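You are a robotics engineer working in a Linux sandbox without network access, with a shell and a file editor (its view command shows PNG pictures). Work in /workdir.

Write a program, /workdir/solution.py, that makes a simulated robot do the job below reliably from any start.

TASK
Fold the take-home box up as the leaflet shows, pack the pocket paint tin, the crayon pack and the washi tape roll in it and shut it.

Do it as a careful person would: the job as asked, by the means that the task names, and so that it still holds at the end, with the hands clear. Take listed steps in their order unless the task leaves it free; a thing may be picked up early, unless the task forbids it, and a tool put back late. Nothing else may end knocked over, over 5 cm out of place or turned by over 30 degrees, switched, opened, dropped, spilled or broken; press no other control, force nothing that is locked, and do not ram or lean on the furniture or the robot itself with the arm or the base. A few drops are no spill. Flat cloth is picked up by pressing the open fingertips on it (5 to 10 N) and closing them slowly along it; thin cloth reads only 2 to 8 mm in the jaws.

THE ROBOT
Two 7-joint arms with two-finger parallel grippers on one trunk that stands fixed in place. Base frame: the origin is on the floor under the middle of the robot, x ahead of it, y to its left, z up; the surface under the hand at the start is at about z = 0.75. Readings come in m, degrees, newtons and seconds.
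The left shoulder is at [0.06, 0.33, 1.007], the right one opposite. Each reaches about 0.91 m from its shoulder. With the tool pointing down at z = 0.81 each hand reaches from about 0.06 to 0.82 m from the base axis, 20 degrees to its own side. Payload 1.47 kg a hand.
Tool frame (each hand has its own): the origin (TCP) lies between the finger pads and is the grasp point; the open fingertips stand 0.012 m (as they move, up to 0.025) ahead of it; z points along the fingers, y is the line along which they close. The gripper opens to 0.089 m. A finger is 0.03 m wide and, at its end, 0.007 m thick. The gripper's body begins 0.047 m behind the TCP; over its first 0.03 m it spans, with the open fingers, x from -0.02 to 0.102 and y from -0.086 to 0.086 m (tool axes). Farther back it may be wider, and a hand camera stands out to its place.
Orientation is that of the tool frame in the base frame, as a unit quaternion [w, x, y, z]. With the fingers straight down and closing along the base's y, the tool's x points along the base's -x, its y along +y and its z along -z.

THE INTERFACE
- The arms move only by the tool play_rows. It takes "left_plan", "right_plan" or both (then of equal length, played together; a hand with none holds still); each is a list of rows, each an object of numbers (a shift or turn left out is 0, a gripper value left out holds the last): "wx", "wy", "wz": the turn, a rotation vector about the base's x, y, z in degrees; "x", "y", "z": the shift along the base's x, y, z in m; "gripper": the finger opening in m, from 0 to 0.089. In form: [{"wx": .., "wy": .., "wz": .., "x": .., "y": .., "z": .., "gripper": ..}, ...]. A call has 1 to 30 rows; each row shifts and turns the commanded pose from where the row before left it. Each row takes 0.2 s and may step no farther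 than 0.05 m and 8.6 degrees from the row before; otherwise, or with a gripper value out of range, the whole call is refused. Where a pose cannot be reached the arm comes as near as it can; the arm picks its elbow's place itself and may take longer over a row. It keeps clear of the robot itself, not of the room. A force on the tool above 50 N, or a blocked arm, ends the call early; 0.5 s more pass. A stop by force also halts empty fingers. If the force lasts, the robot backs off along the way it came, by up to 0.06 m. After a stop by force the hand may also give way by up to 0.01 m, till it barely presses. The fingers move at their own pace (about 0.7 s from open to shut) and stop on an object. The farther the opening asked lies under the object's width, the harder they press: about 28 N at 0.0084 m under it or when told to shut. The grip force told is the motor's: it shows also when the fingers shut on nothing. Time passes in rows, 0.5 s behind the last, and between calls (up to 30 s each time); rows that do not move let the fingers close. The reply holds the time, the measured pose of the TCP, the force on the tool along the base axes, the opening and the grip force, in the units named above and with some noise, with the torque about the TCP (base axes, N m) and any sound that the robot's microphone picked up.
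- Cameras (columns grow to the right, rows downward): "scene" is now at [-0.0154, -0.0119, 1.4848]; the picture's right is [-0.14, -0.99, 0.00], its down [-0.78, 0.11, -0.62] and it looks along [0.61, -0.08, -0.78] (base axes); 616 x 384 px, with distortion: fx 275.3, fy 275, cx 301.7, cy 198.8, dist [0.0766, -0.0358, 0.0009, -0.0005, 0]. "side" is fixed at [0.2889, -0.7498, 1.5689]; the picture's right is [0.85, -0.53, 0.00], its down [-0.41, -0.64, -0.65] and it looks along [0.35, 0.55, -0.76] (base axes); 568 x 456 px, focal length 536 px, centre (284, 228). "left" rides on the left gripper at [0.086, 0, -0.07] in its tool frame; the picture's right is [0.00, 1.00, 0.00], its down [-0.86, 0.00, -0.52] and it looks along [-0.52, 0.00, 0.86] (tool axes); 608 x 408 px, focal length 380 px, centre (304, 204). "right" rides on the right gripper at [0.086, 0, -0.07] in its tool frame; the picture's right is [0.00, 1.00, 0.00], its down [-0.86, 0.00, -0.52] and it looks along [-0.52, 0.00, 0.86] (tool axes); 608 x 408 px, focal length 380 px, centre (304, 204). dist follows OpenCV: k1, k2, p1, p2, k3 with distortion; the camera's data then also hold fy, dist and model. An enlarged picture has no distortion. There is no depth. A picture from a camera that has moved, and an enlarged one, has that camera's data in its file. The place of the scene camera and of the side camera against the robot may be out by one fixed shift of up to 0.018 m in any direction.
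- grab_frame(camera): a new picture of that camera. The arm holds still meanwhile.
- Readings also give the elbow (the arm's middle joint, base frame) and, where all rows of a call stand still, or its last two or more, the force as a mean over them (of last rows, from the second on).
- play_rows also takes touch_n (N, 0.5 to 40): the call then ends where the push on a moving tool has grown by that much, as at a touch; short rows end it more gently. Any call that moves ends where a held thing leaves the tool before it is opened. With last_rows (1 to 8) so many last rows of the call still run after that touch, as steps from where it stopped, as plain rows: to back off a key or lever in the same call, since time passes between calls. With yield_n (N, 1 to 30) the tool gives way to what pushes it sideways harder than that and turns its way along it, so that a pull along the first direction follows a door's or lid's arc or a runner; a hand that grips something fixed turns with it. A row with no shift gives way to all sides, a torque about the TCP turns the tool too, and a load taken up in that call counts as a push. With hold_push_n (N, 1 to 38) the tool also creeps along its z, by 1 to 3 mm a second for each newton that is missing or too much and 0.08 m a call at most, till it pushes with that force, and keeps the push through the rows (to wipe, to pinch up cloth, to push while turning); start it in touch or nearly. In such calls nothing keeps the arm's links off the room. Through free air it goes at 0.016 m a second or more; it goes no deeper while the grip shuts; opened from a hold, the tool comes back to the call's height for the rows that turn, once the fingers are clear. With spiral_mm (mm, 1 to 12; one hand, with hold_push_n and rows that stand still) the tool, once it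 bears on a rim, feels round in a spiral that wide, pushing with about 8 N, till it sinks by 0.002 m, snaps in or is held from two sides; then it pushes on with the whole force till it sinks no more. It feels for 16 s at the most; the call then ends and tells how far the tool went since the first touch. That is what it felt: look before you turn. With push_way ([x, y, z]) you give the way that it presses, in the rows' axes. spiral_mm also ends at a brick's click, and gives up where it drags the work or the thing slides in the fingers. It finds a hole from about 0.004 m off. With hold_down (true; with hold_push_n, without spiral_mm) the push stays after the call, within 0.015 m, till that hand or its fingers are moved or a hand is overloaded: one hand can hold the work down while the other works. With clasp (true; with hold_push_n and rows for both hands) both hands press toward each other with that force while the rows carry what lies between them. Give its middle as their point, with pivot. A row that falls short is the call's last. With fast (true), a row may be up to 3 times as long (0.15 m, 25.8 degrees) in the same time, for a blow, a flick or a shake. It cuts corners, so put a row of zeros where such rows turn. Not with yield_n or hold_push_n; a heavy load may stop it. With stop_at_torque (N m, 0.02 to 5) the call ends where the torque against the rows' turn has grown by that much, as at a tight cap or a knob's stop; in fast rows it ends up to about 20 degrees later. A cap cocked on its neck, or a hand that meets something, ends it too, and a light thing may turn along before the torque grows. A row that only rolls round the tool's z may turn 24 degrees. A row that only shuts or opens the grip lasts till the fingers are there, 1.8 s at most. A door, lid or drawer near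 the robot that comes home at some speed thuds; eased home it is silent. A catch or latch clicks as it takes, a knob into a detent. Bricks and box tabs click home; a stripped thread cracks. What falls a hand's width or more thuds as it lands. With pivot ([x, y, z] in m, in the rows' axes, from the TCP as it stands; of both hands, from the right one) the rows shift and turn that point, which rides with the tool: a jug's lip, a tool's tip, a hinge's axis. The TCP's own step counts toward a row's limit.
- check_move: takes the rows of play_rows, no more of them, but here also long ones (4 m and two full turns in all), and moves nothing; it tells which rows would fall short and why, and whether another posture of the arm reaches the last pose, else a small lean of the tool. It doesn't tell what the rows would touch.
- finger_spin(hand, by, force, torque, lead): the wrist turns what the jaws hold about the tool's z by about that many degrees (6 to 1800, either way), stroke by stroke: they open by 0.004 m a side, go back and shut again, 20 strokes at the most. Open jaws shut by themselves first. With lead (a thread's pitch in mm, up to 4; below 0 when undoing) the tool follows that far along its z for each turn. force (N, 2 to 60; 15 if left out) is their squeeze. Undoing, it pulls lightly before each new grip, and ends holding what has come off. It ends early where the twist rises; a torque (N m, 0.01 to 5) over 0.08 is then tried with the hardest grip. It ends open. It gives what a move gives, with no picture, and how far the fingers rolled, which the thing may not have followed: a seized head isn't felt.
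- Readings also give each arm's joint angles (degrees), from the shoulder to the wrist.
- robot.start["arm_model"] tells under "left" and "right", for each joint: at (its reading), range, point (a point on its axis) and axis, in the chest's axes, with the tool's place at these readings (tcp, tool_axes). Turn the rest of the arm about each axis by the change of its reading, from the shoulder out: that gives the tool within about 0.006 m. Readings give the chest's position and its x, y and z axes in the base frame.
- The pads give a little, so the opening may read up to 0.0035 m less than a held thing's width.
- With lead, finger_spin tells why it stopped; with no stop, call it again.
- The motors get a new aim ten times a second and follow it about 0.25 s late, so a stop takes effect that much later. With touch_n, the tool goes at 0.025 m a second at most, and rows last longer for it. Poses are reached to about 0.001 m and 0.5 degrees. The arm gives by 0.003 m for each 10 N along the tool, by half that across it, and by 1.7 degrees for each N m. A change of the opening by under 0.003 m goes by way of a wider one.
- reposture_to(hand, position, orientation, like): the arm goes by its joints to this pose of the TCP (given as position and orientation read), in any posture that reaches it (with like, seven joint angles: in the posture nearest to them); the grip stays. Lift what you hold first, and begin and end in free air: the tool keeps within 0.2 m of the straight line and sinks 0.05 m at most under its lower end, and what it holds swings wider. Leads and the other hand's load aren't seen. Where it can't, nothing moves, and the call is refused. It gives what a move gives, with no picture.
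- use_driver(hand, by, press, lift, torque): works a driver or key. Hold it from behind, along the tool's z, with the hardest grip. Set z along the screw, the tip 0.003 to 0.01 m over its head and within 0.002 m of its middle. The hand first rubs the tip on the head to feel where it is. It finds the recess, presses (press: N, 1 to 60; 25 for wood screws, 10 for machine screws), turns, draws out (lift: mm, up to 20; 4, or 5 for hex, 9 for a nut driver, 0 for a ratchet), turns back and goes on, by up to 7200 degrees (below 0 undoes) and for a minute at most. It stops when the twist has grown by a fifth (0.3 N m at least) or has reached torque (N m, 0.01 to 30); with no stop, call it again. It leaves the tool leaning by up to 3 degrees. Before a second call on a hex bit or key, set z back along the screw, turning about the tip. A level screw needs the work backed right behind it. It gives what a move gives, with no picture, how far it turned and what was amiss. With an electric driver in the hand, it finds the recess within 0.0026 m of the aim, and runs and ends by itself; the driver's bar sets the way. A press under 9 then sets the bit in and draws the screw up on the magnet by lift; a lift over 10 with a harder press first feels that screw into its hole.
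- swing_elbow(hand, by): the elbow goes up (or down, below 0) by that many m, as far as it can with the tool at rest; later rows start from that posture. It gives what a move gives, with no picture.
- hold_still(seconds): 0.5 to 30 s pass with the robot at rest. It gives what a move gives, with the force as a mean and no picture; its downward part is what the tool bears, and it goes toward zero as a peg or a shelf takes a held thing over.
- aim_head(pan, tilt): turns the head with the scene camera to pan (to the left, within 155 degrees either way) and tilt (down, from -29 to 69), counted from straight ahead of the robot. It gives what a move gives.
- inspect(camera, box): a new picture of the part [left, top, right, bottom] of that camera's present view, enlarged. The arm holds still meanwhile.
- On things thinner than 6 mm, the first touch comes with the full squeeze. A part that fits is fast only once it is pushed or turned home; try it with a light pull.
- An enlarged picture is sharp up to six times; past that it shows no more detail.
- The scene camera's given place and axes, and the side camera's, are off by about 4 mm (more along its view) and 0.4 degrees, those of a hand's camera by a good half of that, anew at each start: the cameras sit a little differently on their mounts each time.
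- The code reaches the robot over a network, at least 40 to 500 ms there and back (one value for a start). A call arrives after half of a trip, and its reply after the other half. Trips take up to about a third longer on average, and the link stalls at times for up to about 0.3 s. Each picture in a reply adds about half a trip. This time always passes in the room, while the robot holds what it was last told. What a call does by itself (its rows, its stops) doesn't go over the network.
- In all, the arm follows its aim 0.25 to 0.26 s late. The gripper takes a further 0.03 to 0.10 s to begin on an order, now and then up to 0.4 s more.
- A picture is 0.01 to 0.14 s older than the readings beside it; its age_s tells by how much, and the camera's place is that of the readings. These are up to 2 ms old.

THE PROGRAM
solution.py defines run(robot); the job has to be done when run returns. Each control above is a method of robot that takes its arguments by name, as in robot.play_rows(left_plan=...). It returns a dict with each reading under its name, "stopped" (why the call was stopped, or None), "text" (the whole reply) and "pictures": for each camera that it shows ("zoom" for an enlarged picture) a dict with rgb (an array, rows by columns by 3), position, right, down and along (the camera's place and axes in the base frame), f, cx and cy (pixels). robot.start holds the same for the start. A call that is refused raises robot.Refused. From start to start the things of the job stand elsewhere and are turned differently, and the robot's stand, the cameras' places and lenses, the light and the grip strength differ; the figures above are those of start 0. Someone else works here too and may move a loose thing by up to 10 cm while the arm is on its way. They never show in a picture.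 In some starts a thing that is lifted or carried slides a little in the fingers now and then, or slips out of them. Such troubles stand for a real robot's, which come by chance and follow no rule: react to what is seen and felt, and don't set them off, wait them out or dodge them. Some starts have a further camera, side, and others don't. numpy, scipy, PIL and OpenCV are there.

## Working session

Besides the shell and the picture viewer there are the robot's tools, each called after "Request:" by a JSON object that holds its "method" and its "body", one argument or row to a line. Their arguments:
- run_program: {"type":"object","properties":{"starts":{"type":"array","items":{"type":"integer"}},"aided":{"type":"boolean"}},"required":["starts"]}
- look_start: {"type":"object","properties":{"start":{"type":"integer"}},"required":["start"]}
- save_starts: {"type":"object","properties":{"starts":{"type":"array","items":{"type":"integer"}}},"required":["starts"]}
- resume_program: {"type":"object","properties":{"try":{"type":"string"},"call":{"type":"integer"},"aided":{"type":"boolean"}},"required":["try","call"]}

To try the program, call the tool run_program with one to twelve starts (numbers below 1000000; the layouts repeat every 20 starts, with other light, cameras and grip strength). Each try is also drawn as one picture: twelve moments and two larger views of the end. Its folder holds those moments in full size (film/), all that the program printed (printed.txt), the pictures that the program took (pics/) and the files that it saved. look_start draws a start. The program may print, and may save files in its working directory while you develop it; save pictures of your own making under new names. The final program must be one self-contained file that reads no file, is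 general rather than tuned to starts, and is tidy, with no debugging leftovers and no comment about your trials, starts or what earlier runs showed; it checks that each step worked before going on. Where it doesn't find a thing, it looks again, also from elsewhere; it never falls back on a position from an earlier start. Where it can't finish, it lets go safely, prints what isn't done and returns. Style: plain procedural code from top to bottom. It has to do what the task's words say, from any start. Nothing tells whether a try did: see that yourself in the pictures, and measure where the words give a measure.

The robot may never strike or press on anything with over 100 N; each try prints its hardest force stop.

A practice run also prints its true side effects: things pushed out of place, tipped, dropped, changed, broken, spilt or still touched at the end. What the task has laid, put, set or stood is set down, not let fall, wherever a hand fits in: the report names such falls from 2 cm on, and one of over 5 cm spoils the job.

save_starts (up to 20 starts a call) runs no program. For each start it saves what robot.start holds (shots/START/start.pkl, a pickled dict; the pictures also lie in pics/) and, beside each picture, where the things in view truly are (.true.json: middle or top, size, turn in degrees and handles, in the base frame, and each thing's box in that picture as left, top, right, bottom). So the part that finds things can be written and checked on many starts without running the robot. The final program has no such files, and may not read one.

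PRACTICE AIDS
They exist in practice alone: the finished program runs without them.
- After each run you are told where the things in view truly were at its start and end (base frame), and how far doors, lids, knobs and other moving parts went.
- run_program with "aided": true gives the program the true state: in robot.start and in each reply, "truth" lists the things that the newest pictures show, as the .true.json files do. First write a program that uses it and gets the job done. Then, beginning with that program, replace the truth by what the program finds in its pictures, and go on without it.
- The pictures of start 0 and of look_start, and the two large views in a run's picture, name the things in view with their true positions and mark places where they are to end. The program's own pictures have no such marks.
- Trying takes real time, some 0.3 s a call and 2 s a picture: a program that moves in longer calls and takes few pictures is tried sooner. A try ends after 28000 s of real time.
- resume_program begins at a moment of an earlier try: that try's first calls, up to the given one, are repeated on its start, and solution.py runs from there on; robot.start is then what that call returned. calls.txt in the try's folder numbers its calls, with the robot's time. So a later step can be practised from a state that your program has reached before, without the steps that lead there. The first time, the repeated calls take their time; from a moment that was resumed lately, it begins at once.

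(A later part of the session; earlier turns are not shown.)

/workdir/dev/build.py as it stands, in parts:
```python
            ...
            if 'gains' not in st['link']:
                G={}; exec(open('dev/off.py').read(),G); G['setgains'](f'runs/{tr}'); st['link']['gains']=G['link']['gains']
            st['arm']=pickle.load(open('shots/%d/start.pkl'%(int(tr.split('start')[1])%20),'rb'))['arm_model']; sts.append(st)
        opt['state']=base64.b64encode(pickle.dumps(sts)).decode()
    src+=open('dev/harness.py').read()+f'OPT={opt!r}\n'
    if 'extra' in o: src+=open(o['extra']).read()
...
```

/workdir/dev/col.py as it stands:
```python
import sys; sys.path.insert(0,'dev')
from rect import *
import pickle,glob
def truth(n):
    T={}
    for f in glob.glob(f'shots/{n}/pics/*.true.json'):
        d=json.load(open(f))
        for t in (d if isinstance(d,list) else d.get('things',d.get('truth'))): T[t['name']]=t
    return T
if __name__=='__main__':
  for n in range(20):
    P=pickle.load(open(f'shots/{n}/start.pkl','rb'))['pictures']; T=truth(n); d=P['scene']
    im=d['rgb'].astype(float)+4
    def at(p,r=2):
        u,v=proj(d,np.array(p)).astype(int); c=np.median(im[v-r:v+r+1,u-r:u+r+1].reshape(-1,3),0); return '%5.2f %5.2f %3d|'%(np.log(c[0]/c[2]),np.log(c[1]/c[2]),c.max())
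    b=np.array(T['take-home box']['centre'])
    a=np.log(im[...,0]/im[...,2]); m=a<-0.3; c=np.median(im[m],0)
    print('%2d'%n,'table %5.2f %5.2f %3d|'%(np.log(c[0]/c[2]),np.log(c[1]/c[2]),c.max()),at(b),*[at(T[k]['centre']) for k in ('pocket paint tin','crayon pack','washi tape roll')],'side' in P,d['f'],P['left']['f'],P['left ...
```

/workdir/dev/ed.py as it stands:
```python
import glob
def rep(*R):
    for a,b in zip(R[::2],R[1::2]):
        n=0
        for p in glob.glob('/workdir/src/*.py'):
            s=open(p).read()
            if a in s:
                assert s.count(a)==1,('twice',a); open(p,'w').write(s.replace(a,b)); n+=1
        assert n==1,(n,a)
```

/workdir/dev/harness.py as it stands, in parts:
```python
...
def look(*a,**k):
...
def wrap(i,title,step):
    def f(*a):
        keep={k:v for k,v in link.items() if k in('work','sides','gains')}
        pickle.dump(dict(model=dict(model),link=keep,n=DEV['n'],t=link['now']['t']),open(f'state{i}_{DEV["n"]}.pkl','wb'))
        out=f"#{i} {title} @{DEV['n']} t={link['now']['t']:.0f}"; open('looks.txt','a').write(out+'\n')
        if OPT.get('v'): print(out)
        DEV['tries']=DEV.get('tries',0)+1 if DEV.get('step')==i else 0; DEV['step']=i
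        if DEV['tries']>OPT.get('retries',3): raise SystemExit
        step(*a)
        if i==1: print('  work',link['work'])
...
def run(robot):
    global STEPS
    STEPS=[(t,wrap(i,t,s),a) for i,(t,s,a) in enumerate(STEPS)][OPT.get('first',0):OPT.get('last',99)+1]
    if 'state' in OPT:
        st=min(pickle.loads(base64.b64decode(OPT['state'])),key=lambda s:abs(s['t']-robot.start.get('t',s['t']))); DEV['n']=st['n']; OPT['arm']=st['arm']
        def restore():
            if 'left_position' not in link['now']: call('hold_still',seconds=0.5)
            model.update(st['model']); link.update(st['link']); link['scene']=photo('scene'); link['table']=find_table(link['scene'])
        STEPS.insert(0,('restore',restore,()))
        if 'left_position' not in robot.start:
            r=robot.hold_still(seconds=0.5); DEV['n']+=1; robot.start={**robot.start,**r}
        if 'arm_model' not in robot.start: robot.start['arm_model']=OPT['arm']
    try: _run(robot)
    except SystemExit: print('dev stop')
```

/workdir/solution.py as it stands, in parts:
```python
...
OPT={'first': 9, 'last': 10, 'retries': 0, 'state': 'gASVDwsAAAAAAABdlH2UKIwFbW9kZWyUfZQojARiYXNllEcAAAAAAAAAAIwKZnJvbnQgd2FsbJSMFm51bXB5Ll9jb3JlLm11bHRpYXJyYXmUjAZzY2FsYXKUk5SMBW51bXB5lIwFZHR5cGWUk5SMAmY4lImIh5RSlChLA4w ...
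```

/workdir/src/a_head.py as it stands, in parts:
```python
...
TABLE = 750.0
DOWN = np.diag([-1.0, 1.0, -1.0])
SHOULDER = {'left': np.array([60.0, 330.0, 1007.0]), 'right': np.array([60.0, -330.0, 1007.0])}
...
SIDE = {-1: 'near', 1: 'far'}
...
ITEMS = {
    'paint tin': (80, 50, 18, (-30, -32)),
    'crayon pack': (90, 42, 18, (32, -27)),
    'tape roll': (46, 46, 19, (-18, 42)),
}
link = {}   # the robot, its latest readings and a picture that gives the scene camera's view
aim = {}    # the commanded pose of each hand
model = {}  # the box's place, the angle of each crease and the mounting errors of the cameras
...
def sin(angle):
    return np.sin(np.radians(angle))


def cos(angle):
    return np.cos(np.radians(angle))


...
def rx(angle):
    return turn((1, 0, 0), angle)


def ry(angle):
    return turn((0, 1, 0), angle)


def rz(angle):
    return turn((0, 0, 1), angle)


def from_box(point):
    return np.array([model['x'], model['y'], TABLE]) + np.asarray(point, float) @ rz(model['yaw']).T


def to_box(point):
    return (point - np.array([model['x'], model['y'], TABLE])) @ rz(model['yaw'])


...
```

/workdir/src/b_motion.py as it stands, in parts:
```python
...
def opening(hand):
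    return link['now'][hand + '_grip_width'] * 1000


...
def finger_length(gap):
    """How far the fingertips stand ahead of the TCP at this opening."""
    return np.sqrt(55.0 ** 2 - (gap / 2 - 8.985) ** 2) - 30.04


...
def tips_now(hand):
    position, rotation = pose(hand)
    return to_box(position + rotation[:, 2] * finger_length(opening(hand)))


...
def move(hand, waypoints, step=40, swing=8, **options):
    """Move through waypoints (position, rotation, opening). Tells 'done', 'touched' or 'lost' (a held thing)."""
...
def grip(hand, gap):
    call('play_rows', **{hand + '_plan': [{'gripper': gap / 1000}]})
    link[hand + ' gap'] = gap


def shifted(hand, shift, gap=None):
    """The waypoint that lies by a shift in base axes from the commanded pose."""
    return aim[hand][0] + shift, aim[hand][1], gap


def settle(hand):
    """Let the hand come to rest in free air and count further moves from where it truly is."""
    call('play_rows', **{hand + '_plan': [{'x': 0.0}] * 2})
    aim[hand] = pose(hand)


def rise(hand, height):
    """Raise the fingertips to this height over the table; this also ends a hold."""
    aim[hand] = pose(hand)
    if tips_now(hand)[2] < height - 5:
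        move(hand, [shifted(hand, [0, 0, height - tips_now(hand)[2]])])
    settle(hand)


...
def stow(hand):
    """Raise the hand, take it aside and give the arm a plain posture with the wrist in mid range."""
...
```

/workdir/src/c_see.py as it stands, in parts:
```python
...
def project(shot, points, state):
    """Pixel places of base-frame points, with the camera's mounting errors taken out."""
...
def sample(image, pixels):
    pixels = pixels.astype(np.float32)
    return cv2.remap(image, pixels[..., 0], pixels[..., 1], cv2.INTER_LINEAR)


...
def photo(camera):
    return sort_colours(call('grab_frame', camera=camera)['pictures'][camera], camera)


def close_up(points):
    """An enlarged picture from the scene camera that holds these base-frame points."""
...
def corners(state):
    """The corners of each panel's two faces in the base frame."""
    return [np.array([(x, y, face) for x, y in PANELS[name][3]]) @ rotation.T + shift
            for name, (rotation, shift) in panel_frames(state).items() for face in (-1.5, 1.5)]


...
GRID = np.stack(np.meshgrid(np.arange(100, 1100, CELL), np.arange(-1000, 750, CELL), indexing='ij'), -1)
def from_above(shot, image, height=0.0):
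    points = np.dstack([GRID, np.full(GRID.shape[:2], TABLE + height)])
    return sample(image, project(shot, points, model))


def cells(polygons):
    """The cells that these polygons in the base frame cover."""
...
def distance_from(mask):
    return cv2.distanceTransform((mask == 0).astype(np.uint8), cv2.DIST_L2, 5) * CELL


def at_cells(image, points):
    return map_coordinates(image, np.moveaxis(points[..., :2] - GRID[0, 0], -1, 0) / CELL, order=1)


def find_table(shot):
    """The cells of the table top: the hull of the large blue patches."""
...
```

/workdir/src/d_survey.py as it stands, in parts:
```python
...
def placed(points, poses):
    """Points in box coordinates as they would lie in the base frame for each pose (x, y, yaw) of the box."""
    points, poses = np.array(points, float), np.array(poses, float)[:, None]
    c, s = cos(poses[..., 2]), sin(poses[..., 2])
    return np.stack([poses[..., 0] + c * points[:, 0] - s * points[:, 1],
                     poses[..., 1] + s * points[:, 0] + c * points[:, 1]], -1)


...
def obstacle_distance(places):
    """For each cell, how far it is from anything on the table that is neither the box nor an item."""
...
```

View /workdir/pics/m.png

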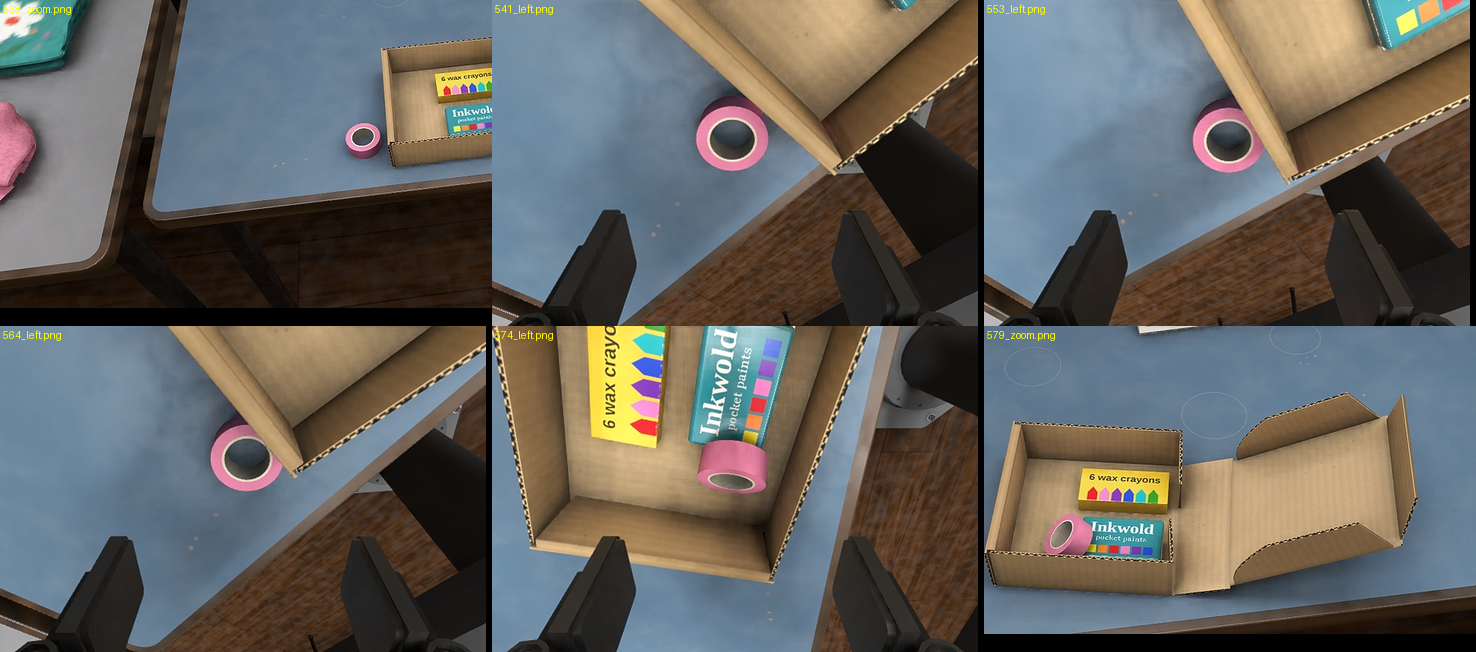

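```bash
cd /workdir && cat > src/e_items.py <<'EOF'
# ---------------------------------------------------------------- handling the items

def room_around(name, places):
    """For each cell, how far it is from the other items and from the raised panels of the box."""
    return distance_from(cells([item_outline(other, place) for other, place in places.items() if other != name]
                               + [panel for panel in corners(model) if panel[:, 2].max() > TABLE + 12]))


def choose_grasp(name, places):
    """The left hand's (yaw, lean, roll) and opening for an item; the opening is None if the fingers have no room."""
    (length, width, _, _), place, room = ITEMS[name], places[name], room_around(name, places)
    body = np.array([(x, y, -85) for x in (-20, 40, 102) for y in (-80, 0, 80)])
    choices = []
    for yaw in 30 + (place[2] + np.arange(0, 360, 180 if length > width else 15) - 30) % 360:
        free = {gap: at_cells(room, placed([(x, s * (gap / 2 + y)) for x in (-15, 0, 15) for y in (0, 8) for s in SIDE],
                                           [(*place[:2], yaw)])).min() for gap in (width + 24, width + 12)}
        gap = width + (24 if free[width + 24] > 4 else 12)
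        for lean in (0, 10, -10, 20, -20, 30):
            for roll in (0, 10, -10, 18, -18):
                rotation = rz(yaw) @ ry(lean) @ rx(roll) @ DOWN
                wrist = [*place[:2], TABLE + 60] - 271 * rotation[:, 2]
                leaflet = at_cells(link['clearance'], body @ rotation.T + [*place[:2], 0])
                cost = (abs(lean) + 3 * abs(roll) + abs(yaw - 140) / 30 + 10 * max(0, 8 - free[gap]) - gap
                        + 5 * max(0, np.linalg.norm(wrist - SHOULDER['left']) - 680)
                        + np.maximum(15 - leaflet, 0).sum() + 1000 * (yaw > 290))
                choices.append((cost, (yaw, lean, roll), gap if free[gap] > 2 else None))
    return min(choices, key=lambda choice: choice[0])[1:]


def over(point, height, yaw, lean, roll, gap):
    """The waypoint that has the left fingertips at the right level for an item whose underside is at this height."""
    rotation = rz(yaw) @ ry(lean) @ rx(roll) @ DOWN
    level = TABLE + height + 5 + 13 * abs(sin(lean)) + gap / 2 * abs(sin(roll))
    return np.array([*point[:2], level]) - rotation[:, 2] * finger_length(gap), rotation, gap


def draw_clear(name, places, grasp):
    """Press the fingertips on an item that is hemmed in, and draw it toward the open."""
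    room = np.minimum.reduce([room_around(name, places), link['clearance'], distance_from(1 - link['table'])])
    area = GRID[cells([item_outline(name, places[name])]) > 0]
    shifts = [28 * np.array([cos(angle), sin(angle), 0]) for angle in range(0, 360, 15)]
    shift = max(shifts, key=lambda shift: np.log(at_cells(room, area + shift[:2]) + 1).sum())
    move('left', [over(places[name], height, *grasp, 24) for height in (100, 45)], step=30)
    if move('left', [over(places[name], 6, *grasp, 24)], step=3, touch_n=3) == 'touched':
        move('left', [shifted('left', shift)], step=3, hold_push_n=4, push_way=[0, 0, -1])
        places[name] = places[name] + shift
    rise('left', 100)


def release(gap):
    """Open the left hand just so far, and draw it straight back and up."""
    grip('left', gap)
    move('left', [shifted('left', -aim['left'][1][:, 2] * 25)], step=25)
    rise('left', 115)


def pick(name, places):
    """Find the item again from just above it and take it. Tells the hand's yaw, lean and roll."""
    for _ in range(6):
        expected = places[name]
        move('left', [over(expected, 100, *choose_grasp(name, places)[0], 80)], step=45)
        settle('left')
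        seen = find_items(photo('left'))
        places.update(seen if name in seen else locate_items())
        if np.linalg.norm(places[name][:2] - expected[:2]) < 15:
            grasp, gap = choose_grasp(name, places)
            if gap:
                break
            draw_clear(name, places, grasp)
    else:
        raise RuntimeError(f'the fingers cannot get at the {name}')
    place, width = places[name], ITEMS[name][1]
    floor = 3 if np.abs(to_box([*place[:2], TABLE])).max() < 80 else 0
    move('left', [over(place, height, *grasp, gap) for height in (100, 60)], step=30)
    if move('left', [over(place, floor, *grasp, gap)], step=5, touch_n=5) == 'touched':
        release(gap)
        raise RuntimeError(f'the fingers met something over the {name}')
    grip('left', width - 10)
    if not width - 6 < opening('left') < width + 4:
        release(gap)
        raise RuntimeError(f'the {name} is not in the fingers')
    return grasp


def transfer(name, places, goal, floor):
    """Carry an item to a goal (x, y, yaw) on the table (floor 0) or in the box (floor 3), and see it lie there."""
    yaw, lean, roll = pick(name, places)
    end_yaw = min(goal[2] + np.array([0, 180]), key=lambda turned: abs(turned - yaw)) if floor else yaw
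    width, place, top = ITEMS[name][1], places[name], 67 if floor else 32

    def carried(point, height, at_yaw, at_roll=0):
        return (*over(point, height, at_yaw, lean, at_roll, width)[:2], None)

    way = goal[:2] - place[:2]
    rim = goal[:2] - way * min(1, 200 / max(np.linalg.norm(way), 1))
    path = [carried(place, 32, yaw, roll), carried(rim, top, yaw), carried(goal, top, end_yaw)]
    try:
        if (move('left', path, step=20) == 'lost'
                or move('left', [carried(goal, floor - 7, end_yaw)], step=4, touch_n=3) == 'lost'):
            raise RuntimeError(f'the {name} slipped out')
        if aim['left'][0][2] > carried(goal, floor + 9, end_yaw)[0][2]:
            move('left', path[::-1], step=20)
            raise RuntimeError(f'something lies where the {name} is to go')
    except RuntimeError:
        if opening('left') > width - 6:
            move('left', [shifted('left', [0, 0, -2 - tips_now('left')[2]])], step=4, touch_n=3)
        raise
    finally:
        release(width + 7)
    move('left', [over(goal, 110, end_yaw, lean, 0, 80)])
    settle('left')
    seen = find_items(photo('left'))
    places.update(seen if name in seen else locate_items())
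    if np.linalg.norm(places[name][:2] - goal[:2]) > (12 if floor else 20):
        raise RuntimeError(f'the {name} is not where it was to go')


def pack():
    """Set the three items down side by side in the box, clear of where the wings and the flap will go."""
    stow_both()
    look()
    places = locate_items()
    for name, (_, _, _, spot) in ITEMS.items():
        goal = np.array([*from_box((*spot, 0))[:2], model['yaw'] + 90])
        if name not in link['packed'] or np.linalg.norm(places[name][:2] - goal[:2]) > 12:
            link['packed'].discard(name)
            transfer(name, places, goal, 3)
            link['packed'].add(name)
            stow('left')
            look()
    if any(np.abs(to_box([*place[:2], TABLE])).max() > 55 for place in places.values()):
        raise RuntimeError('the box was moved')


EOF
PYTHONPATH=dev python - <<'EOF'
from ed import rep
rep('''def find_item(shot, name):
    """The item's place and turn (x, y, yaw) in the base frame, or None if the picture does not show it whole."""
    length, width, height, _ = ITEMS[name]
    coarse = (from_above(shot, shot[name], height) > 0.4)''','''def item_outline(name, place, height=0.0):
    length, width = ITEMS[name][:2]
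    shape = ([(1, 1), (1, -1), (-1, -1), (-1, 1)] if length > width
             else [(cos(angle), sin(angle)) for angle in range(0, 360, 30)])
    return [(x * length / 2, y * width / 2, 0) for x, y in shape] @ rz(place[2]).T + [*place[:2], TABLE + height]


def find_item(shot, name, mask):
    """The item's place and turn (x, y, yaw) in the base frame, or None if its colour's mask does not show it whole."""
    length, width, height, _ = ITEMS[name]
    coarse = (from_above(shot, mask, height) > 0.4)''',
'''cv2.morphologyEx((sample(shot[name], pixels) > 0.5)''','''cv2.morphologyEx((sample(mask, pixels) > 0.5)''',
'''np.maximum(extra, 0) / 2)), yaw])
    return None
''','''np.maximum(extra, 0) / 2)), yaw])
    return None


def find_items(shot):
    """The places of the items in a picture. The print on one that is found is left out of the search for the next."""
    places, free = {}, np.ones_like(shot['kind'])
    for name, (_, _, height, _) in ITEMS.items():
        place = find_item(shot, name, shot[name] * free)
        if place is not None:
            places[name] = place
            cv2.fillConvexPoly(free, np.int32(project(shot, item_outline(name, place, height), model)), 0)
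    return places
''',
'''def locate(name):
    """Look for an item: from the head, beside the box and then all over the table, and then from the left hand."""
    x, y = model['x'], model['y']
    for middle, half in (((x, y + 270), 200), ((x + 150, y + 330), 130), ((x - 60, y + 330), 130), ((x, y), 200),
                         ((x + 150, y + 150), 130), ((x, y + 500), 200), ((x, y - 300), 250)):
        place = find_item(close_up([(middle[0] + dx, middle[1] + dy, TABLE)
                                    for dx in (-half, half) for dy in (-half, half)]), name)
        if place is not None:
            return place
    for spot in ((400, 200), (550, 200), (480, 0)):
        move('left', [(np.array([*spot, TABLE + 290]), rz(20) @ DOWN, 89)])
        settle('left')
        place = find_item(photo('left'), name)
        if place is not None:
            return place
    raise RuntimeError(f'the {name} was not found')


def item_outline(name, place, height=0.0):
    length, width = ITEMS[name][:2]
    outline = np.array([(x * length / 2, y * width / 2, 0) for x, y in ((1, 1), (1, -1), (-1, -1), (-1, 1))])
    return outline @ rz(place[2]).T + [place[0], place[1], TABLE + height]
''','''def locate_items():
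    """Look for the items: from the head, beside the box and then all over the table, and then from the left hand."""
    x, y, places = model['x'], model['y'], {}
    stow_both()
    for middle, half in (((x, y + 270), 200), ((x, y), 150), ((x + 150, y + 330), 130), ((x - 60, y + 330), 130),
                         ((x + 150, y + 150), 130), ((x, y + 500), 200), ((x, y - 300), 250)):
        if len(places) < len(ITEMS):
            view = [(middle[0] + dx, middle[1] + dy, TABLE) for dx in (-half, half) for dy in (-half, half)]
            places = {**find_items(close_up(view)), **places}
    for spot in ((x, y), (400, 200), (550, 200)):
        if len(places) < len(ITEMS):
            approach('left', [(np.array([*spot, TABLE + 250]), rz(90) @ DOWN, 89)])
            settle('left')
            places.update(find_items(photo('left')))
            stow('left')
    if len(places) < len(ITEMS):
        raise RuntimeError('no ' + ' and no '.join(name for name in ITEMS if name not in places) + ' is to be seen')
    return places
''',
'''    for hand in aim:
        stow(hand)
    for pan''','''    stow_both()
    for pan''',
'''    for hand in aim:
        stow(hand)
    look()
    if (np.abs''','''    stow_both()
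    look()
    if (np.abs''',
'''    for hand in aim:
        stow(hand)
    look()
    approach('left', [pusher''','''    stow_both()
    look()
    approach('left', [pusher''',
'''    for hand in aim:
        stow(hand)
    look([{'back''','''    stow_both()
    look([{'back''',
'''def approach(hand''','''def stow_both():
    for hand in aim:
        stow(hand)


def approach(hand''',
'''    places = {name: locate(name) for name in ITEMS}
    clearance = obstacle_distance(places)
''','''    places = locate_items()
    look()
    clearance = link['clearance'] = obstacle_distance(places)
''',
'''        places[name] = transfer(name, places, np.array([*spot, places[name][2]]), 0)
''','''        transfer(name, places, spot, 0)
''',
"gains={})","gains={}, packed=set())",
"for attempt in range(4):","for attempt in range(5):")
EOF
python - <<'EOF'
s=open('dev/harness.py').read()
s=s.replace("('work','sides','gains')","('work','sides','gains','clearance')").replace("OPT.get('retries',3)","OPT.get('retries',4)")
s=s.replace("link['table']=find_table(link['scene'])","link['table']=find_table(link['scene']); link.setdefault('clearance',np.full(GRID.shape[:2],500.,np.float32))")
open('dev/harness.py','w').write(s)
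s=open('dev/build.py').read()
s=s.replace("            st['arm']=","            if 'clearance' in st['link']: st['link']['clearance']=np.minimum(st['link']['clearance'],250).astype(np.uint8)\n            st['arm']=").replace("base64.b64encode(pickle.dumps(sts))","base64.b64encode(__import__('zlib').compress(pickle.dumps(sts)))")
open('dev/build.py','w').write(s)
s=open('dev/harness.py').read()
s=s.replace("pickle.loads(base64.b64decode(OPT['state']))","pickle.loads(__import__('zlib').decompress(base64.b64decode(OPT['state'])))").replace("link.setdefault('clearance',np.full(GRID.shape[:2],500.,np.float32))","link['clearance']=link.get('clearance',np.full(GRID.shape[:2],500.)).astype(np.float32)")
open('dev/harness.py','w').write(s)
s=open('dev/off.py').read()
s+="link.setdefault('gains',{})\n"
open('dev/off.py','w').write(s)
EOF
python dev/build.py dev last=1 && awk 'length>120' src/*.py; grep -v '^$' runs/078_start28/printed.txt | head; head -60 runs/078_start28/trace.txt | cut -c1-150 | tail -42
```

```text
Trying again: the fingers met something over the crayon pack.
Trying again: the fingers met something over the crayon pack.
Trying again: the fingers met something over the crayon pack.
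Trying again: the fingers met something over the crayon pack.
Could not make room: the crayon pack could not be moved.
Could not make room: the tape roll was not found.
Could not make room: the tape roll was not found.
Could not make room: the tape roll was not found.
Not done: make room, fold the first side, slide the box within reach, fold the second side, fold the back ears, fold the front ears, fold and lock the front wall, raise the back wall, fold the near wing, fold the far wing, fold the flap, pack the items, shut the lid.
23 t42 find_blank.stow:239 R[-150.9 -327.8  265.7] F[ 1. -0.  1.] g0.0/22
30 t48 transfer.pick:756 L[ 30.7 328.8 105.2] F[-0.  0. -1.] g79.7/0
31 t50 pick.settle:210 L[ 30.6 327.5 104.1] F[0. 0. 0.] g79.7/0
33 t51 transfer.pick:771 L[ 30.8 323.9  31.2] F[-0.  0.  0.] g65.6/0
34 t53 transfer.pick:772 L[ 31.  324.7  18.3] F[-0. -0.  1.] g66.1/0 STOP stopped in row 5 (left hand): the force on the tool changed 
35 t54 stow.rise:218 L[ 30.4 323.9 118.5] F[ 0. -0.  0.] g65.8/0
36 t55 rise.settle:210 L[ 30.9 323.7 118.7] F[-1.  0.  0.] g65.8/0
37 t58 transfer.stow:233 L[-246.4  584.3  272.1] F[ 1. -0. -1.] g65.8/0
38 t60 stow.grip:199 L[-246.   584.1  267.4] F[-0. -0. -0.] g0.3/23
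39 t60 transfer.stow:239 L[-245.1  583.8  266.1] F[ 0.  0. -0.] g0.3/23
41 t64 transfer.pick:756 L[ -3.4 283.8 104.6] F[ 1. -0.  0.] g80.0/0
42 t65 pick.settle:210 L[ -4.1 284.6 104.7] F[ 1. -1.  1.] g80.0/0
44 t66 transfer.pick:771 L[ -2.4 282.3  30.3] F[-0. -0. -0.] g66.1/0
45 t68 transfer.pick:772 L[ -1.9 282.8  19.1] F[-0. -1.  0.] g66.1/0 STOP stopped in row 5 (left hand): the force on the tool changed 
46 t70 stow.rise:218 L[ -3.3 283.5 119.2] F[-0.  0. -1.] g66.1/0
47 t70 rise.settle:210 L[ -2.3 283.6 119.3] F[-1. -0.  0.] g66.1/0
48 t73 transfer.stow:233 L[-244.3  583.   272. ] F[-1. -1. -0.] g66.1/0
49 t75 stow.grip:199 L[-244.2  583.2  267.3] F[ 0. -0.  0.] g0.0/21
50 t76 transfer.stow:239 L[-245.2  584.1  265.8] F[-1. -0.  0.] g0.0/21
52 t79 transfer.pick:756 L[ -3.9 284.8 106.5] F[-1.  0. -1.] g80.3/0
53 t81 pick.settle:210 L[ -4.3 283.6 105.2] F[0. 1. 1.] g80.3/0
55 t83 transfer.pick:771 L[ -2.4 284.   30.6] F[-0. -0. -0.] g66.4/0
56 t85 transfer.pick:772 L[ -2.4 283.1  19.4] F[ 1. -0.  0.] g66.4/0 STOP stopped in row 4 (left hand): the force on the tool changed 
57 t86 stow.rise:218 L[ -2.8 284.5 119.1] F[0. 0. 0.] g65.9/0
58 t87 rise.settle:210 L[ -2.5 284.1 119.4] F[-0. -0. -0.] g66.1/0
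59 t90 transfer.stow:233 L[-243.3  584.3  270.3] F[-0. -0. -0.] g66.1/0
60 t93 stow.grip:199 L[-244.   584.1  265.5] F[ 0. -0.  0.] g0.0/16
61 t94 transfer.stow:239 L[-245.3  583.7  265.4] F[ 0.  0. -1.] g0.0/16
63 t97 transfer.pick:756 L[ -2.9 285.  106.6] F[-0. -1.  0.] g80.1/0
64 t99 pick.settle:210 L[ -3.2 284.2 105.5] F[-0.  0.  0.] g80.1/0
66 t101 transfer.pick:771 L[ -3.  283.1  31.8] F[1. 0. 1.] g66.1/0
67 t103 transfer.pick:772 L[ -3.3 283.4  19.3] F[-0.  0.  1.] g66.1/1 STOP stopped in row 5 (left hand): the force on the tool changed 
68 t104 stow.rise:218 L[ -2.9 284.  120.1] F[ 0. -0. -0.] g66.1/0
69 t105 rise.settle:210 L[ -2.9 284.2 119.7] F[-0. -0. -1.] g66.1/0
70 t108 transfer.stow:233 L[-245.   583.5  270.6] F[ 1. -1.  0.] g66.1/0
71 t110 stow.grip:199 L[-245.7  583.6  265.8] F[-1. -0. -0.] g0.0/21
72 t111 transfer.stow:239 L[-245.7  583.5  265.8] F[ 1.  0. -0.] g0.0/22
83 t118 make_room.locate:631 L[-153.3  361.6  278.9] F[-0.  0.  1.] g88.7/0
84 t120 locate.settle:210 L[-154.   361.4  278.2] F[-0. -0.  1.] g88.7/0
86 t122 make_room.locate:631 L[ -4.9 375.8 277.2] F[-0.  0. -0.] g88.7/0
87 t122 locate.settle:210 L[ -4.8 375.6 277.9] F[ 0. -1. -0.] g88.7/0
89 t125 make_room.locate:631 L[-54.8 169.2 279.3] F[-0.  0.  0.] g88.7/0
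```

Request:
{"method": "run_program", "body": {
  "starts": [28,23,51],
  "aided": true
}}

```text
start 28: the program ran to its end; ended at 98 s after 65 calls; force stops 0; side effects: none; picture: runs/086_start28/film.png
truly, at the start (base frame, m): take-home box middle [0.521, -0.175, 0.751], turned 175.0 degrees; pocket paint tin middle [0.538, 0.287, 0.759], turned -56.0 degrees; take-home box inside top [0.521, -0.177, 0.753], turned 175.0 degrees; crayon pack middle [0.581, 0.148, 0.759], turned -72.0 degrees; washi tape roll middle [0.493, 0.088, 0.759], turned 75.0 degrees; take-home box right side middle [0.413, -0.165, 0.751], turned to -0.0 degrees (shut 90.0, open 0.0); take-home box right back ear middle [0.403, -0.277, 0.751], turned to 0.0 degrees (shut 90.0, open 0.0); take-home box back wall middle [0.511, -0.288, 0.751], turned to -0.0 degrees (shut 90.0, open 0.0); take-home box inner wall middle [0.537, -0.003, 0.751], turned to -0.0 degrees (shut 90.0, open 0.0); take-home box right front ear middle [0.424, -0.053, 0.751], turned to -0.0 degrees (shut 90.0, open 0.0); take-home box right lid wing middle [0.403, -0.389, 0.751], turned to 0.0 degrees (shut 90.0, open 0.0); take-home box wall top middle [0.535, -0.032, 0.751], turned to -0.0 degrees (shut 90.0, open 0.0); take-home box front wall middle [0.532, -0.062, 0.751], turned to -0.0 degrees (shut 90.0, open 0.0); take-home box lid middle [0.501, -0.395, 0.751], turned to 0.0 degrees (shut 90.0, open 0.0); take-home box left side middle [0.629, -0.185, 0.751], turned to -0.0 degrees (shut 90.0, open 0.0); take-home box left back ear middle [0.618, -0.297, 0.751], turned to 0.0 degrees (shut 90.0, open 0.0)
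truly, at the end (base frame, m): take-home box middle [0.521, -0.175, 0.751], turned 175.0 degrees; pocket paint tin middle [0.538, 0.287, 0.759], turned -56.0 degrees; take-home box inside top [0.521, -0.177, 0.753], turned 175.0 degrees; crayon pack middle [0.631, 0.16, 0.759], turned -76.0 degrees; washi tape roll middle [0.481, 0.206, 0.759], turned 75.0 degrees; take-home box right lid wing middle [0.403, -0.389, 0.751], turned to 0.0 degrees (shut 90.0, open 0.0); take-home box lid flap middle [0.491, -0.498, 0.751], turned to 0.0 degrees (shut 90.0, open 0.0); take-home box lid middle [0.501, -0.395, 0.751], turned to 0.0 degrees (shut 90.0, open 0.0); take-home box right back ear middle [0.403, -0.277, 0.751], turned to 0.0 degrees (shut 90.0, open 0.0); take-home box back wall middle [0.511, -0.288, 0.751], turned to -0.0 degrees (shut 90.0, open 0.0); take-home box left lid wing middle [0.597, -0.408, 0.751], turned to 0.0 degrees (shut 90.0, open 0.0)
truly, parts that move: take-home box right side turns from 90 (shut) to 0 (open) degrees: -0 at the start, -0 to -0 on the way, -0 at the end; take-home box right back ear turns from 90 (shut) to 0 (open) degrees: 0 at the start, 0 to 0 on the way, 0 at the end; take-home box back wall turns from 90 (shut) to 0 (open) degrees: -0 at the start, -0 to -0 on the way, -0 at the end; take-home box inner wall turns from 90 (shut) to 0 (open) degrees: -0 at the start, -0 to -0 on the way, -0 at the end; take-home box right front ear turns from 90 (shut) to 0 (open) degrees: -0 at the start, -0 to -0 on the way, -0 at the end; take-home box right lid wing turns from 90 (shut) to 0 (open) degrees: 0 at the start, 0 to 0 on the way, 0 at the end; take-home box wall top turns from 90 (shut) to 0 (open) degrees: -0 at the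 start, -0 to -0 on the way, -0 at the end; take-home box front wall turns from 90 (shut) to 0 (open) degrees: -0 at the start, -0 to -0 on the way, -0 at the end
Could not make room: the fingers met something over the crayon pack.
  work [480. -90.   2.]
The box is folded, packed and shut.

start 23: the program ran to its end; ended at 102 s after 63 calls; force stops 0; side effects: none; picture: runs/086_start23/film.png
truly, at the start (base frame, m): take-home box middle [0.555, -0.304, 0.751], turned -179.0 degrees; pocket paint tin middle [0.383, 0.116, 0.759], turned -26.0 degrees; take-home box inside top [0.555, -0.305, 0.753], turned -179.0 degrees; crayon pack middle [0.497, 0.159, 0.759], turned -34.0 degrees; washi tape roll middle [0.548, -0.05, 0.759], turned -12.0 degrees; take-home box right side middle [0.447, -0.305, 0.751], turned to -0.0 degrees (shut 90.0, open 0.0); take-home box right front ear middle [0.445, -0.193, 0.751], turned to -0.0 degrees (shut 90.0, open 0.0); take-home box right back ear middle [0.449, -0.418, 0.751], turned to 0.0 degrees (shut 90.0, open 0.0); take-home box front wall middle [0.553, -0.19, 0.751], turned to -0.0 degrees (shut 90.0, open 0.0); take-home box wall top middle [0.553, -0.161, 0.751], turned to -0.0 degrees (shut 90.0, open 0.0); take-home box back wall middle [0.557, -0.417, 0.751], turned to -0.0 degrees (shut 90.0, open 0.0); take-home box inner wall middle [0.552, -0.131, 0.751], turned to -0.0 degrees (shut 90.0, open 0.0); take-home box left side middle [0.663, -0.302, 0.751], turned to -0.0 degrees (shut 90.0, open 0.0); take-home box left front ear middle [0.661, -0.19, 0.751], turned to -0.0 degrees (shut 90.0, open 0.0); take-home box right lid wing middle [0.461, -0.53, 0.751], turned to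 0.0 degrees (shut 90.0, open 0.0); take-home box left back ear middle [0.665, -0.415, 0.751], turned to 0.0 degrees (shut 90.0, open 0.0)
truly, at the end (base frame, m): take-home box middle [0.555, -0.304, 0.751], turned -179.0 degrees; pocket paint tin middle [0.374, 0.189, 0.759], turned -26.0 degrees; take-home box inside top [0.555, -0.305, 0.753], turned -179.0 degrees; crayon pack middle [0.497, 0.159, 0.759], turned -34.0 degrees; washi tape roll middle [0.626, 0.014, 0.759], turned -12.0 degrees; take-home box right lid wing middle [0.461, -0.53, 0.751], turned to 0.0 degrees (shut 90.0, open 0.0); take-home box right back ear middle [0.449, -0.418, 0.751], turned to 0.0 degrees (shut 90.0, open 0.0); take-home box right side middle [0.447, -0.305, 0.751], turned to -0.0 degrees (shut 90.0, open 0.0); take-home box lid middle [0.558, -0.525, 0.751], turned to 0.0 degrees (shut 90.0, open 0.0); take-home box back wall middle [0.557, -0.417, 0.751], turned to -0.0 degrees (shut 90.0, open 0.0); take-home box lid flap middle [0.56, -0.628, 0.751], turned to 0.0 degrees (shut 90.0, open 0.0); take-home box left lid wing middle [0.656, -0.527, 0.751], turned to 0.0 degrees (shut 90.0, open 0.0); take-home box right front ear middle [0.445, -0.193, 0.751], turned to -0.0 degrees (shut 90.0, open 0.0); folded painting t-shirt middle [0.689, 0.526, 0.781], turned -89.0 degrees
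truly, parts that move: take-home box right side turns from 90 (shut) to 0 (open) degrees: -0 at the start, -0 to -0 on the way, -0 at the end; take-home box right front ear turns from 90 (shut) to 0 (open) degrees: -0 at the start, -0 to -0 on the way, -0 at the end; take-home box right back ear turns from 90 (shut) to 0 (open) degrees: 0 at the start, 0 to 0 on the way, 0 at the end; take-home box front wall turns from 90 (shut) to 0 (open) degrees: -0 at the start, -0 to -0 on the way, -0 at the end; take-home box wall top turns from 90 (shut) to 0 (open) degrees: -0 at the start, -0 to -0 on the way, -0 at the end; take-home box back wall turns from 90 (shut) to 0 (open) degrees: -0 at the start, -0 to -0 on the way, -0 at the end; take-home box inner wall turns from 90 (shut) to 0 (open) degrees: -0 at the start, -0 to -0 on the way, -0 at the end; take-home box left side turns from 90 (shut) to 0 (open) degrees: -0 at the start, -0 to -0 on the way, -0 at the end
  work [ 430. -130.    0.]
The box is folded, packed and shut.

start 51: the program ran to its end; ended at 105 s after 69 calls; force stops 0; side effects: none; picture: runs/086_start51/film.png
truly, at the start (base frame, m): take-home box middle [0.43, -0.298, 0.751], turned -169.0 degrees; pocket paint tin middle [0.39, 0.173, 0.759], turned -114.0 degrees; take-home box inside top [0.431, -0.299, 0.753], turned -169.0 degrees; crayon pack middle [0.566, -0.051, 0.759], turned 10.0 degrees; washi tape roll middle [0.297, -0.018, 0.759], turned 42.0 degrees; take-home box back wall middle [0.452, -0.409, 0.751], turned to -0.0 degrees (shut 90.0, open 0.0); take-home box right side middle [0.324, -0.318, 0.751], turned to -0.0 degrees (shut 90.0, open 0.0); take-home box right back ear middle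 [0.345, -0.428, 0.751], turned to 0.0 degrees (shut 90.0, open 0.0); take-home box left side middle [0.537, -0.277, 0.751], turned to -0.0 degrees (shut 90.0, open 0.0); take-home box left back ear middle [0.558, -0.388, 0.751], turned to 0.0 degrees (shut 90.0, open 0.0); take-home box front wall middle [0.409, -0.186, 0.751], turned to -0.0 degrees (shut 90.0, open 0.0); take-home box right front ear middle [0.303, -0.207, 0.751], turned to -0.0 degrees (shut 90.0, open 0.0); take-home box lid middle [0.472, -0.515, 0.751], turned to 0.0 degrees (shut 90.0, open 0.0); take-home box right lid wing middle [0.377, -0.537, 0.751], turned to 0.0 degrees (shut 90.0, open 0.0); take-home box wall top middle [0.404, -0.157, 0.751], turned to -0.0 degrees (shut 90.0, open 0.0); take-home box left front ear middle [0.516, -0.167, 0.751], turned to -0.0 degrees (shut 90.0, open 0.0)
truly, at the end (base frame, m): take-home box middle [0.43, -0.298, 0.751], turned -169.0 degrees; pocket paint tin middle [0.39, 0.173, 0.759], turned -114.0 degrees; take-home box inside top [0.431, -0.299, 0.753], turned -169.0 degrees; crayon pack middle [0.632, 0.033, 0.759], turned 10.0 degrees; washi tape roll middle [0.296, 0.105, 0.759], turned 42.0 degrees; take-home box right lid wing middle [0.377, -0.537, 0.751], turned to 0.0 degrees (shut 90.0, open 0.0); take-home box right back ear middle [0.345, -0.428, 0.751], turned to 0.0 degrees (shut 90.0, open 0.0); take-home box lid middle [0.472, -0.515, 0.751], turned to 0.0 degrees (shut 90.0, open 0.0); take-home box back wall middle [0.452, -0.409, 0.751], turned to -0.0 degrees (shut 90.0, open 0.0); take-home box right side middle [0.324, -0.318, 0.751], turned to -0.0 degrees (shut 90.0, open 0.0); take-home box lid flap middle [0.491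, -0.616, 0.751], turned to 0.0 degrees (shut 90.0, open 0.0); take-home box left lid wing middle [0.568, -0.5, 0.751], turned to 0.0 degrees (shut 90.0, open 0.0); take-home box left back ear middle [0.558, -0.388, 0.751], turned to 0.0 degrees (shut 90.0, open 0.0); folded painting t-shirt middle [0.639, 0.525, 0.781], turned -89.0 degrees; take-home box right front ear middle [0.303, -0.207, 0.751], turned to -0.0 degrees (shut 90.0, open 0.0); take-home box left side middle [0.537, -0.277, 0.751], turned to -0.0 degrees (shut 90.0, open 0.0)
truly, parts that move: take-home box back wall turns from 90 (shut) to 0 (open) degrees: -0 at the start, -0 to -0 on the way, -0 at the end; take-home box right side turns from 90 (shut) to 0 (open) degrees: -0 at the start, -0 to -0 on the way, -0 at the end; take-home box right back ear turns from 90 (shut) to 0 (open) degrees: 0 at the start, 0 to 0 on the way, 0 at the end; take-home box left side turns from 90 (shut) to 0 (open) degrees: -0 at the start, -0 to -0 on the way, -0 at the end; take-home box left back ear turns from 90 (shut) to 0 (open) degrees: 0 at the start, 0 to 0 on the way, 0 at the end; take-home box front wall turns from 90 (shut) to 0 (open) degrees: -0 at the start, -0 to -0 on the way, -0 at the end; take-home box right front ear turns from 90 (shut) to 0 (open) degrees: -0 at the start, -0 to -0 on the way, -0 at the end; take-home box lid turns from 90 (shut) to 0 (open) degrees: 0 at the start, 0 to 0 on the way, 0 at the end
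  >> 6 right hand out of reach, approached as far as the arm can: row 17 (row 17: the arm would meet the robot's body; short by 0.005 m and 8.0 degrees)
Could not make room: something lies where the crayon pack is to go.
  work [ 430. -140.    4.]
The box is folded, packed and shut.
```

```bash
cd /workdir && sed -n '19,70p' runs/086_start51/trace.txt | cut -c1-140; echo; sed -n '19,60p' runs/086_start28/trace.txt | cut -c1-140
```

```text
23 t42 find_blank.stow:239 R[-145.1 -187.8  266.1] F[-0.  0.  0.] g0.1/18
29 t48 transfer.pick:818 L[180.9 218.3 104.8] F[ 1.  0. -1.] g79.4/0
30 t50 pick.settle:210 L[180.1 217.2 103.5] F[-0. -1. -0.] g79.4/0
32 t51 transfer.pick:831 L[179.2 221.5  64.7] F[-0.  0.  1.] g65.7/0
33 t54 transfer.pick:832 L[177.9 219.5   5. ] F[-2. -0. -0.] g65.7/0
34 t55 pick.grip:199 L[177.8 219.4   1.2] F[-1.  0.  0.] g41.8/22
35 t58 make_room.transfer:855 L[266.2 295.   37.5] F[-0.  0. -1.] g31.5/0
36 t59 make_room.transfer:856 L[266.7 295.5  34. ] F[ 1.  0. -1.] g31.5/0 STOP stopped in row 3 (left hand): the held thing left the tool; 
37 t60 make_room.transfer:856 L[268.5 294.5  18.3] F[-0.  0.  1.] g31.5/0 STOP stopped in row 5 (left hand): the force on the tool changed 
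38 t62 make_room.transfer:859 L[177.3 220.6  36.8] F[ 0. -0.  0.] g31.5/0
39 t64 release.grip:199 L[177.2 220.6  38.3] F[ 0. -0.  0.] g48.6/0
40 t65 transfer.release:810 L[178.9 219.9  63. ] F[1. 0. 0.] g48.6/0
41 t66 release.rise:218 L[179.1 221.1 115.7] F[-1.  0.  0.] g48.6/0
42 t67 rise.settle:210 L[178.7 221.  115.1] F[-1.  1.  0.] g48.6/0
43 t68 let_go.grip:199 L[178.8 221.  122.1] F[1. 0. 0.] g78.9/0
44 t69 rise.settle:210 L[178.8 221.  122.1] F[-0. -0. -0.] g78.9/0
45 t72 let_go.stow:233 L[ 34.6 735.1 273.7] F[-0.  1. -0.] g78.9/0
46 t74 stow.grip:199 L[ 34.9 735.  265.4] F[-1.  1.  0.] g0.0/17
47 t74 let_go.stow:239 L[ 35.4 734.1 265.5] F[1. 1. 0.] g0.0/18
51 t79 transfer.pick:818 L[-75.5 301.6 103.3] F[ 0. -0. -0.] g79.9/0
52 t81 pick.settle:210 L[-76.9 300.8 103.6] F[ 0. -0.  1.] g79.9/0
54 t82 transfer.pick:831 L[-78.1 300.8  66.9] F[0. 0. 0.] g70.1/0
55 t85 transfer.pick:832 L[-80.7 301.1   6.6] F[ 0. -0. -0.] g70.1/0
56 t86 pick.grip:199 L[-80.8 301.2   1.8] F[ 1.  0. -0.] g45.9/22
57 t89 make_room.transfer:855 L[-59.1 423.5  39.4] F[ 0. -0.  0.] g45.9/22
58 t92 make_room.transfer:856 L[-59.2 421.7   1.3] F[-0.  0.  3.] g45.9/22 STOP stopped in row 10 (left hand): the force on the tool changed
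59 t93 release.grip:199 L[-58.9 422.1   2.4] F[ 0.  1. -0.] g52.9/0
60 t94 transfer.release:810 L[-59.4 421.9  26.3] F[ 1. -0. -0.] g52.9/0
61 t95 release.rise:218 L[-58.5 422.6 115.9] F[-0.  1.  0.] g52.9/0
62 t96 rise.settle:210 L[-58.6 422.8 115.7] F[-0.  1. -0.] g52.9/0
63 t97 make_room.transfer:867 L[-56.3 422.2 116.1] F[1. 0. 0.] g80.0/0
64 t98 transfer.settle:210 L[-56.3 422.2 116.2] F[-0.  0.  0.] g80.0/0
66 t99 rise.settle:210 L[-56.3 422.2 116.2] F[-0.  1.  0.] g80.0/0
67 t102 make_room.stow:233 L[ 35.2 735.7 275.9] F[-0.  0. -0.] g80.0/0
68 t104 stow.grip:199 L[ 35.7 736.8 267.2] F[-0. -0. -0.] g0.0/19
69 t105 make_room.stow:239 L[ 35.1 734.6 265.8] F[-1. -1. -0.] g0.0/20

23 t43 find_blank.stow:239 R[-151.4 -327.9  265.9] F[ 0. -0. -1.] g0.0/23
29 t49 transfer.pick:818 L[ 30.9 328.4 105.3] F[-1.  1. -1.] g79.5/0
30 t51 pick.settle:210 L[ 30.8 327.1 104.3] F[ 0.  1. -0.] g79.5/0
32 t52 transfer.pick:831 L[ 31.  324.5  64.7] F[0. 1. 0.] g65.4/0
33 t56 transfer.pick:832 L[ 31.3 324.6  17.7] F[-0. -1.  2.] g66.1/0 STOP stopped in row 12 (left hand): the force on the tool changed
34 t56 release.grip:199 L[ 31.3 324.5  18.1] F[-0.  1.  0.] g65.6/0
35 t57 pick.release:810 L[ 30.3 324.7  42.4] F[-0.  1.  0.] g65.6/0
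36 t58 release.rise:218 L[ 30.6 324.8 115.6] F[ 0. -0. -0.] g65.6/0
37 t59 rise.settle:210 L[ 30.6 324.7 115.3] F[ 1. -0. -0.] g65.6/0
38 t61 let_go.grip:199 L[ 30.6 324.7 122.8] F[ 0. -1. -0.] g88.9/0
39 t62 rise.settle:210 L[ 30.6 324.7 122.8] F[-0. -0.  0.] g88.9/0
40 t64 let_go.stow:233 L[-245.6  583.9  277.2] F[-0.  1. -0.] g88.9/0
41 t66 stow.grip:199 L[-245.2  584.2  265.8] F[-0.  0.  0.] g0.1/23
42 t67 let_go.stow:239 L[-245.   584.3  265.8] F[-0. -0.  0.] g0.1/22
46 t71 transfer.pick:818 L[-52.8 259.4 104.8] F[1. 1. 1.] g79.8/0
47 t73 pick.settle:210 L[-52.8 259.3 104.9] F[-0. -0.  0.] g79.8/0
49 t75 transfer.pick:831 L[-53.1 257.5  64.7] F[ 0. -1.  1.] g70.1/0
50 t78 transfer.pick:832 L[-53.1 258.    5.2] F[ 1.  1. -0.] g70.1/0
51 t79 pick.grip:199 L[-53.  258.5   0.4] F[-1.  1.  0.] g45.8/25
52 t82 make_room.transfer:855 L[-75.7 374.9  37.4] F[-0. -0. -1.] g45.8/25
53 t84 make_room.transfer:856 L[-75.  375.    0.5] F[-0. -0.  1.] g45.8/25 STOP stopped in row 10 (left hand): the force on the tool changed
54 t86 release.grip:199 L[-75.  375.    1.6] F[-1. -1.  0.] g53.0/0
55 t86 transfer.release:810 L[-75.5 375.1  26.7] F[ 0. -0. -0.] g53.0/0
56 t88 release.rise:218 L[-76.5 375.2 115.4] F[-0. -0.  0.] g53.0/0
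57 t89 rise.settle:210 L[-76.2 375.1 115. ] F[ 1.  0. -0.] g53.0/0
58 t90 make_room.transfer:867 L[-74.1 374.  114.4] F[ 0. -0.  0.] g80.0/0
59 t91 transfer.settle:210 L[-74.1 374.1 114.5] F[-0.  0. -0.] g80.0/0
61 t92 stow.rise:218 L[-74.1 375.  120.1] F[-1.  0. -1.] g80.0/0
62 t93 rise.settle:210 L[-73.9 375.1 120.3] F[ 0. -0. -0.] g80.0/0
63 t96 make_room.stow:233 L[-245.1  584.4  274.6] F[ 0. -1.  0.] g80.0/0
64 t97 stow.grip:199 L[-245.1  584.6  265.7] F[-1.  0. -1.] g0.2/23
65 t98 make_room.stow:239 L[-245.   584.6  265.7] F[ 0. -0.  0.] g0.2/23
```

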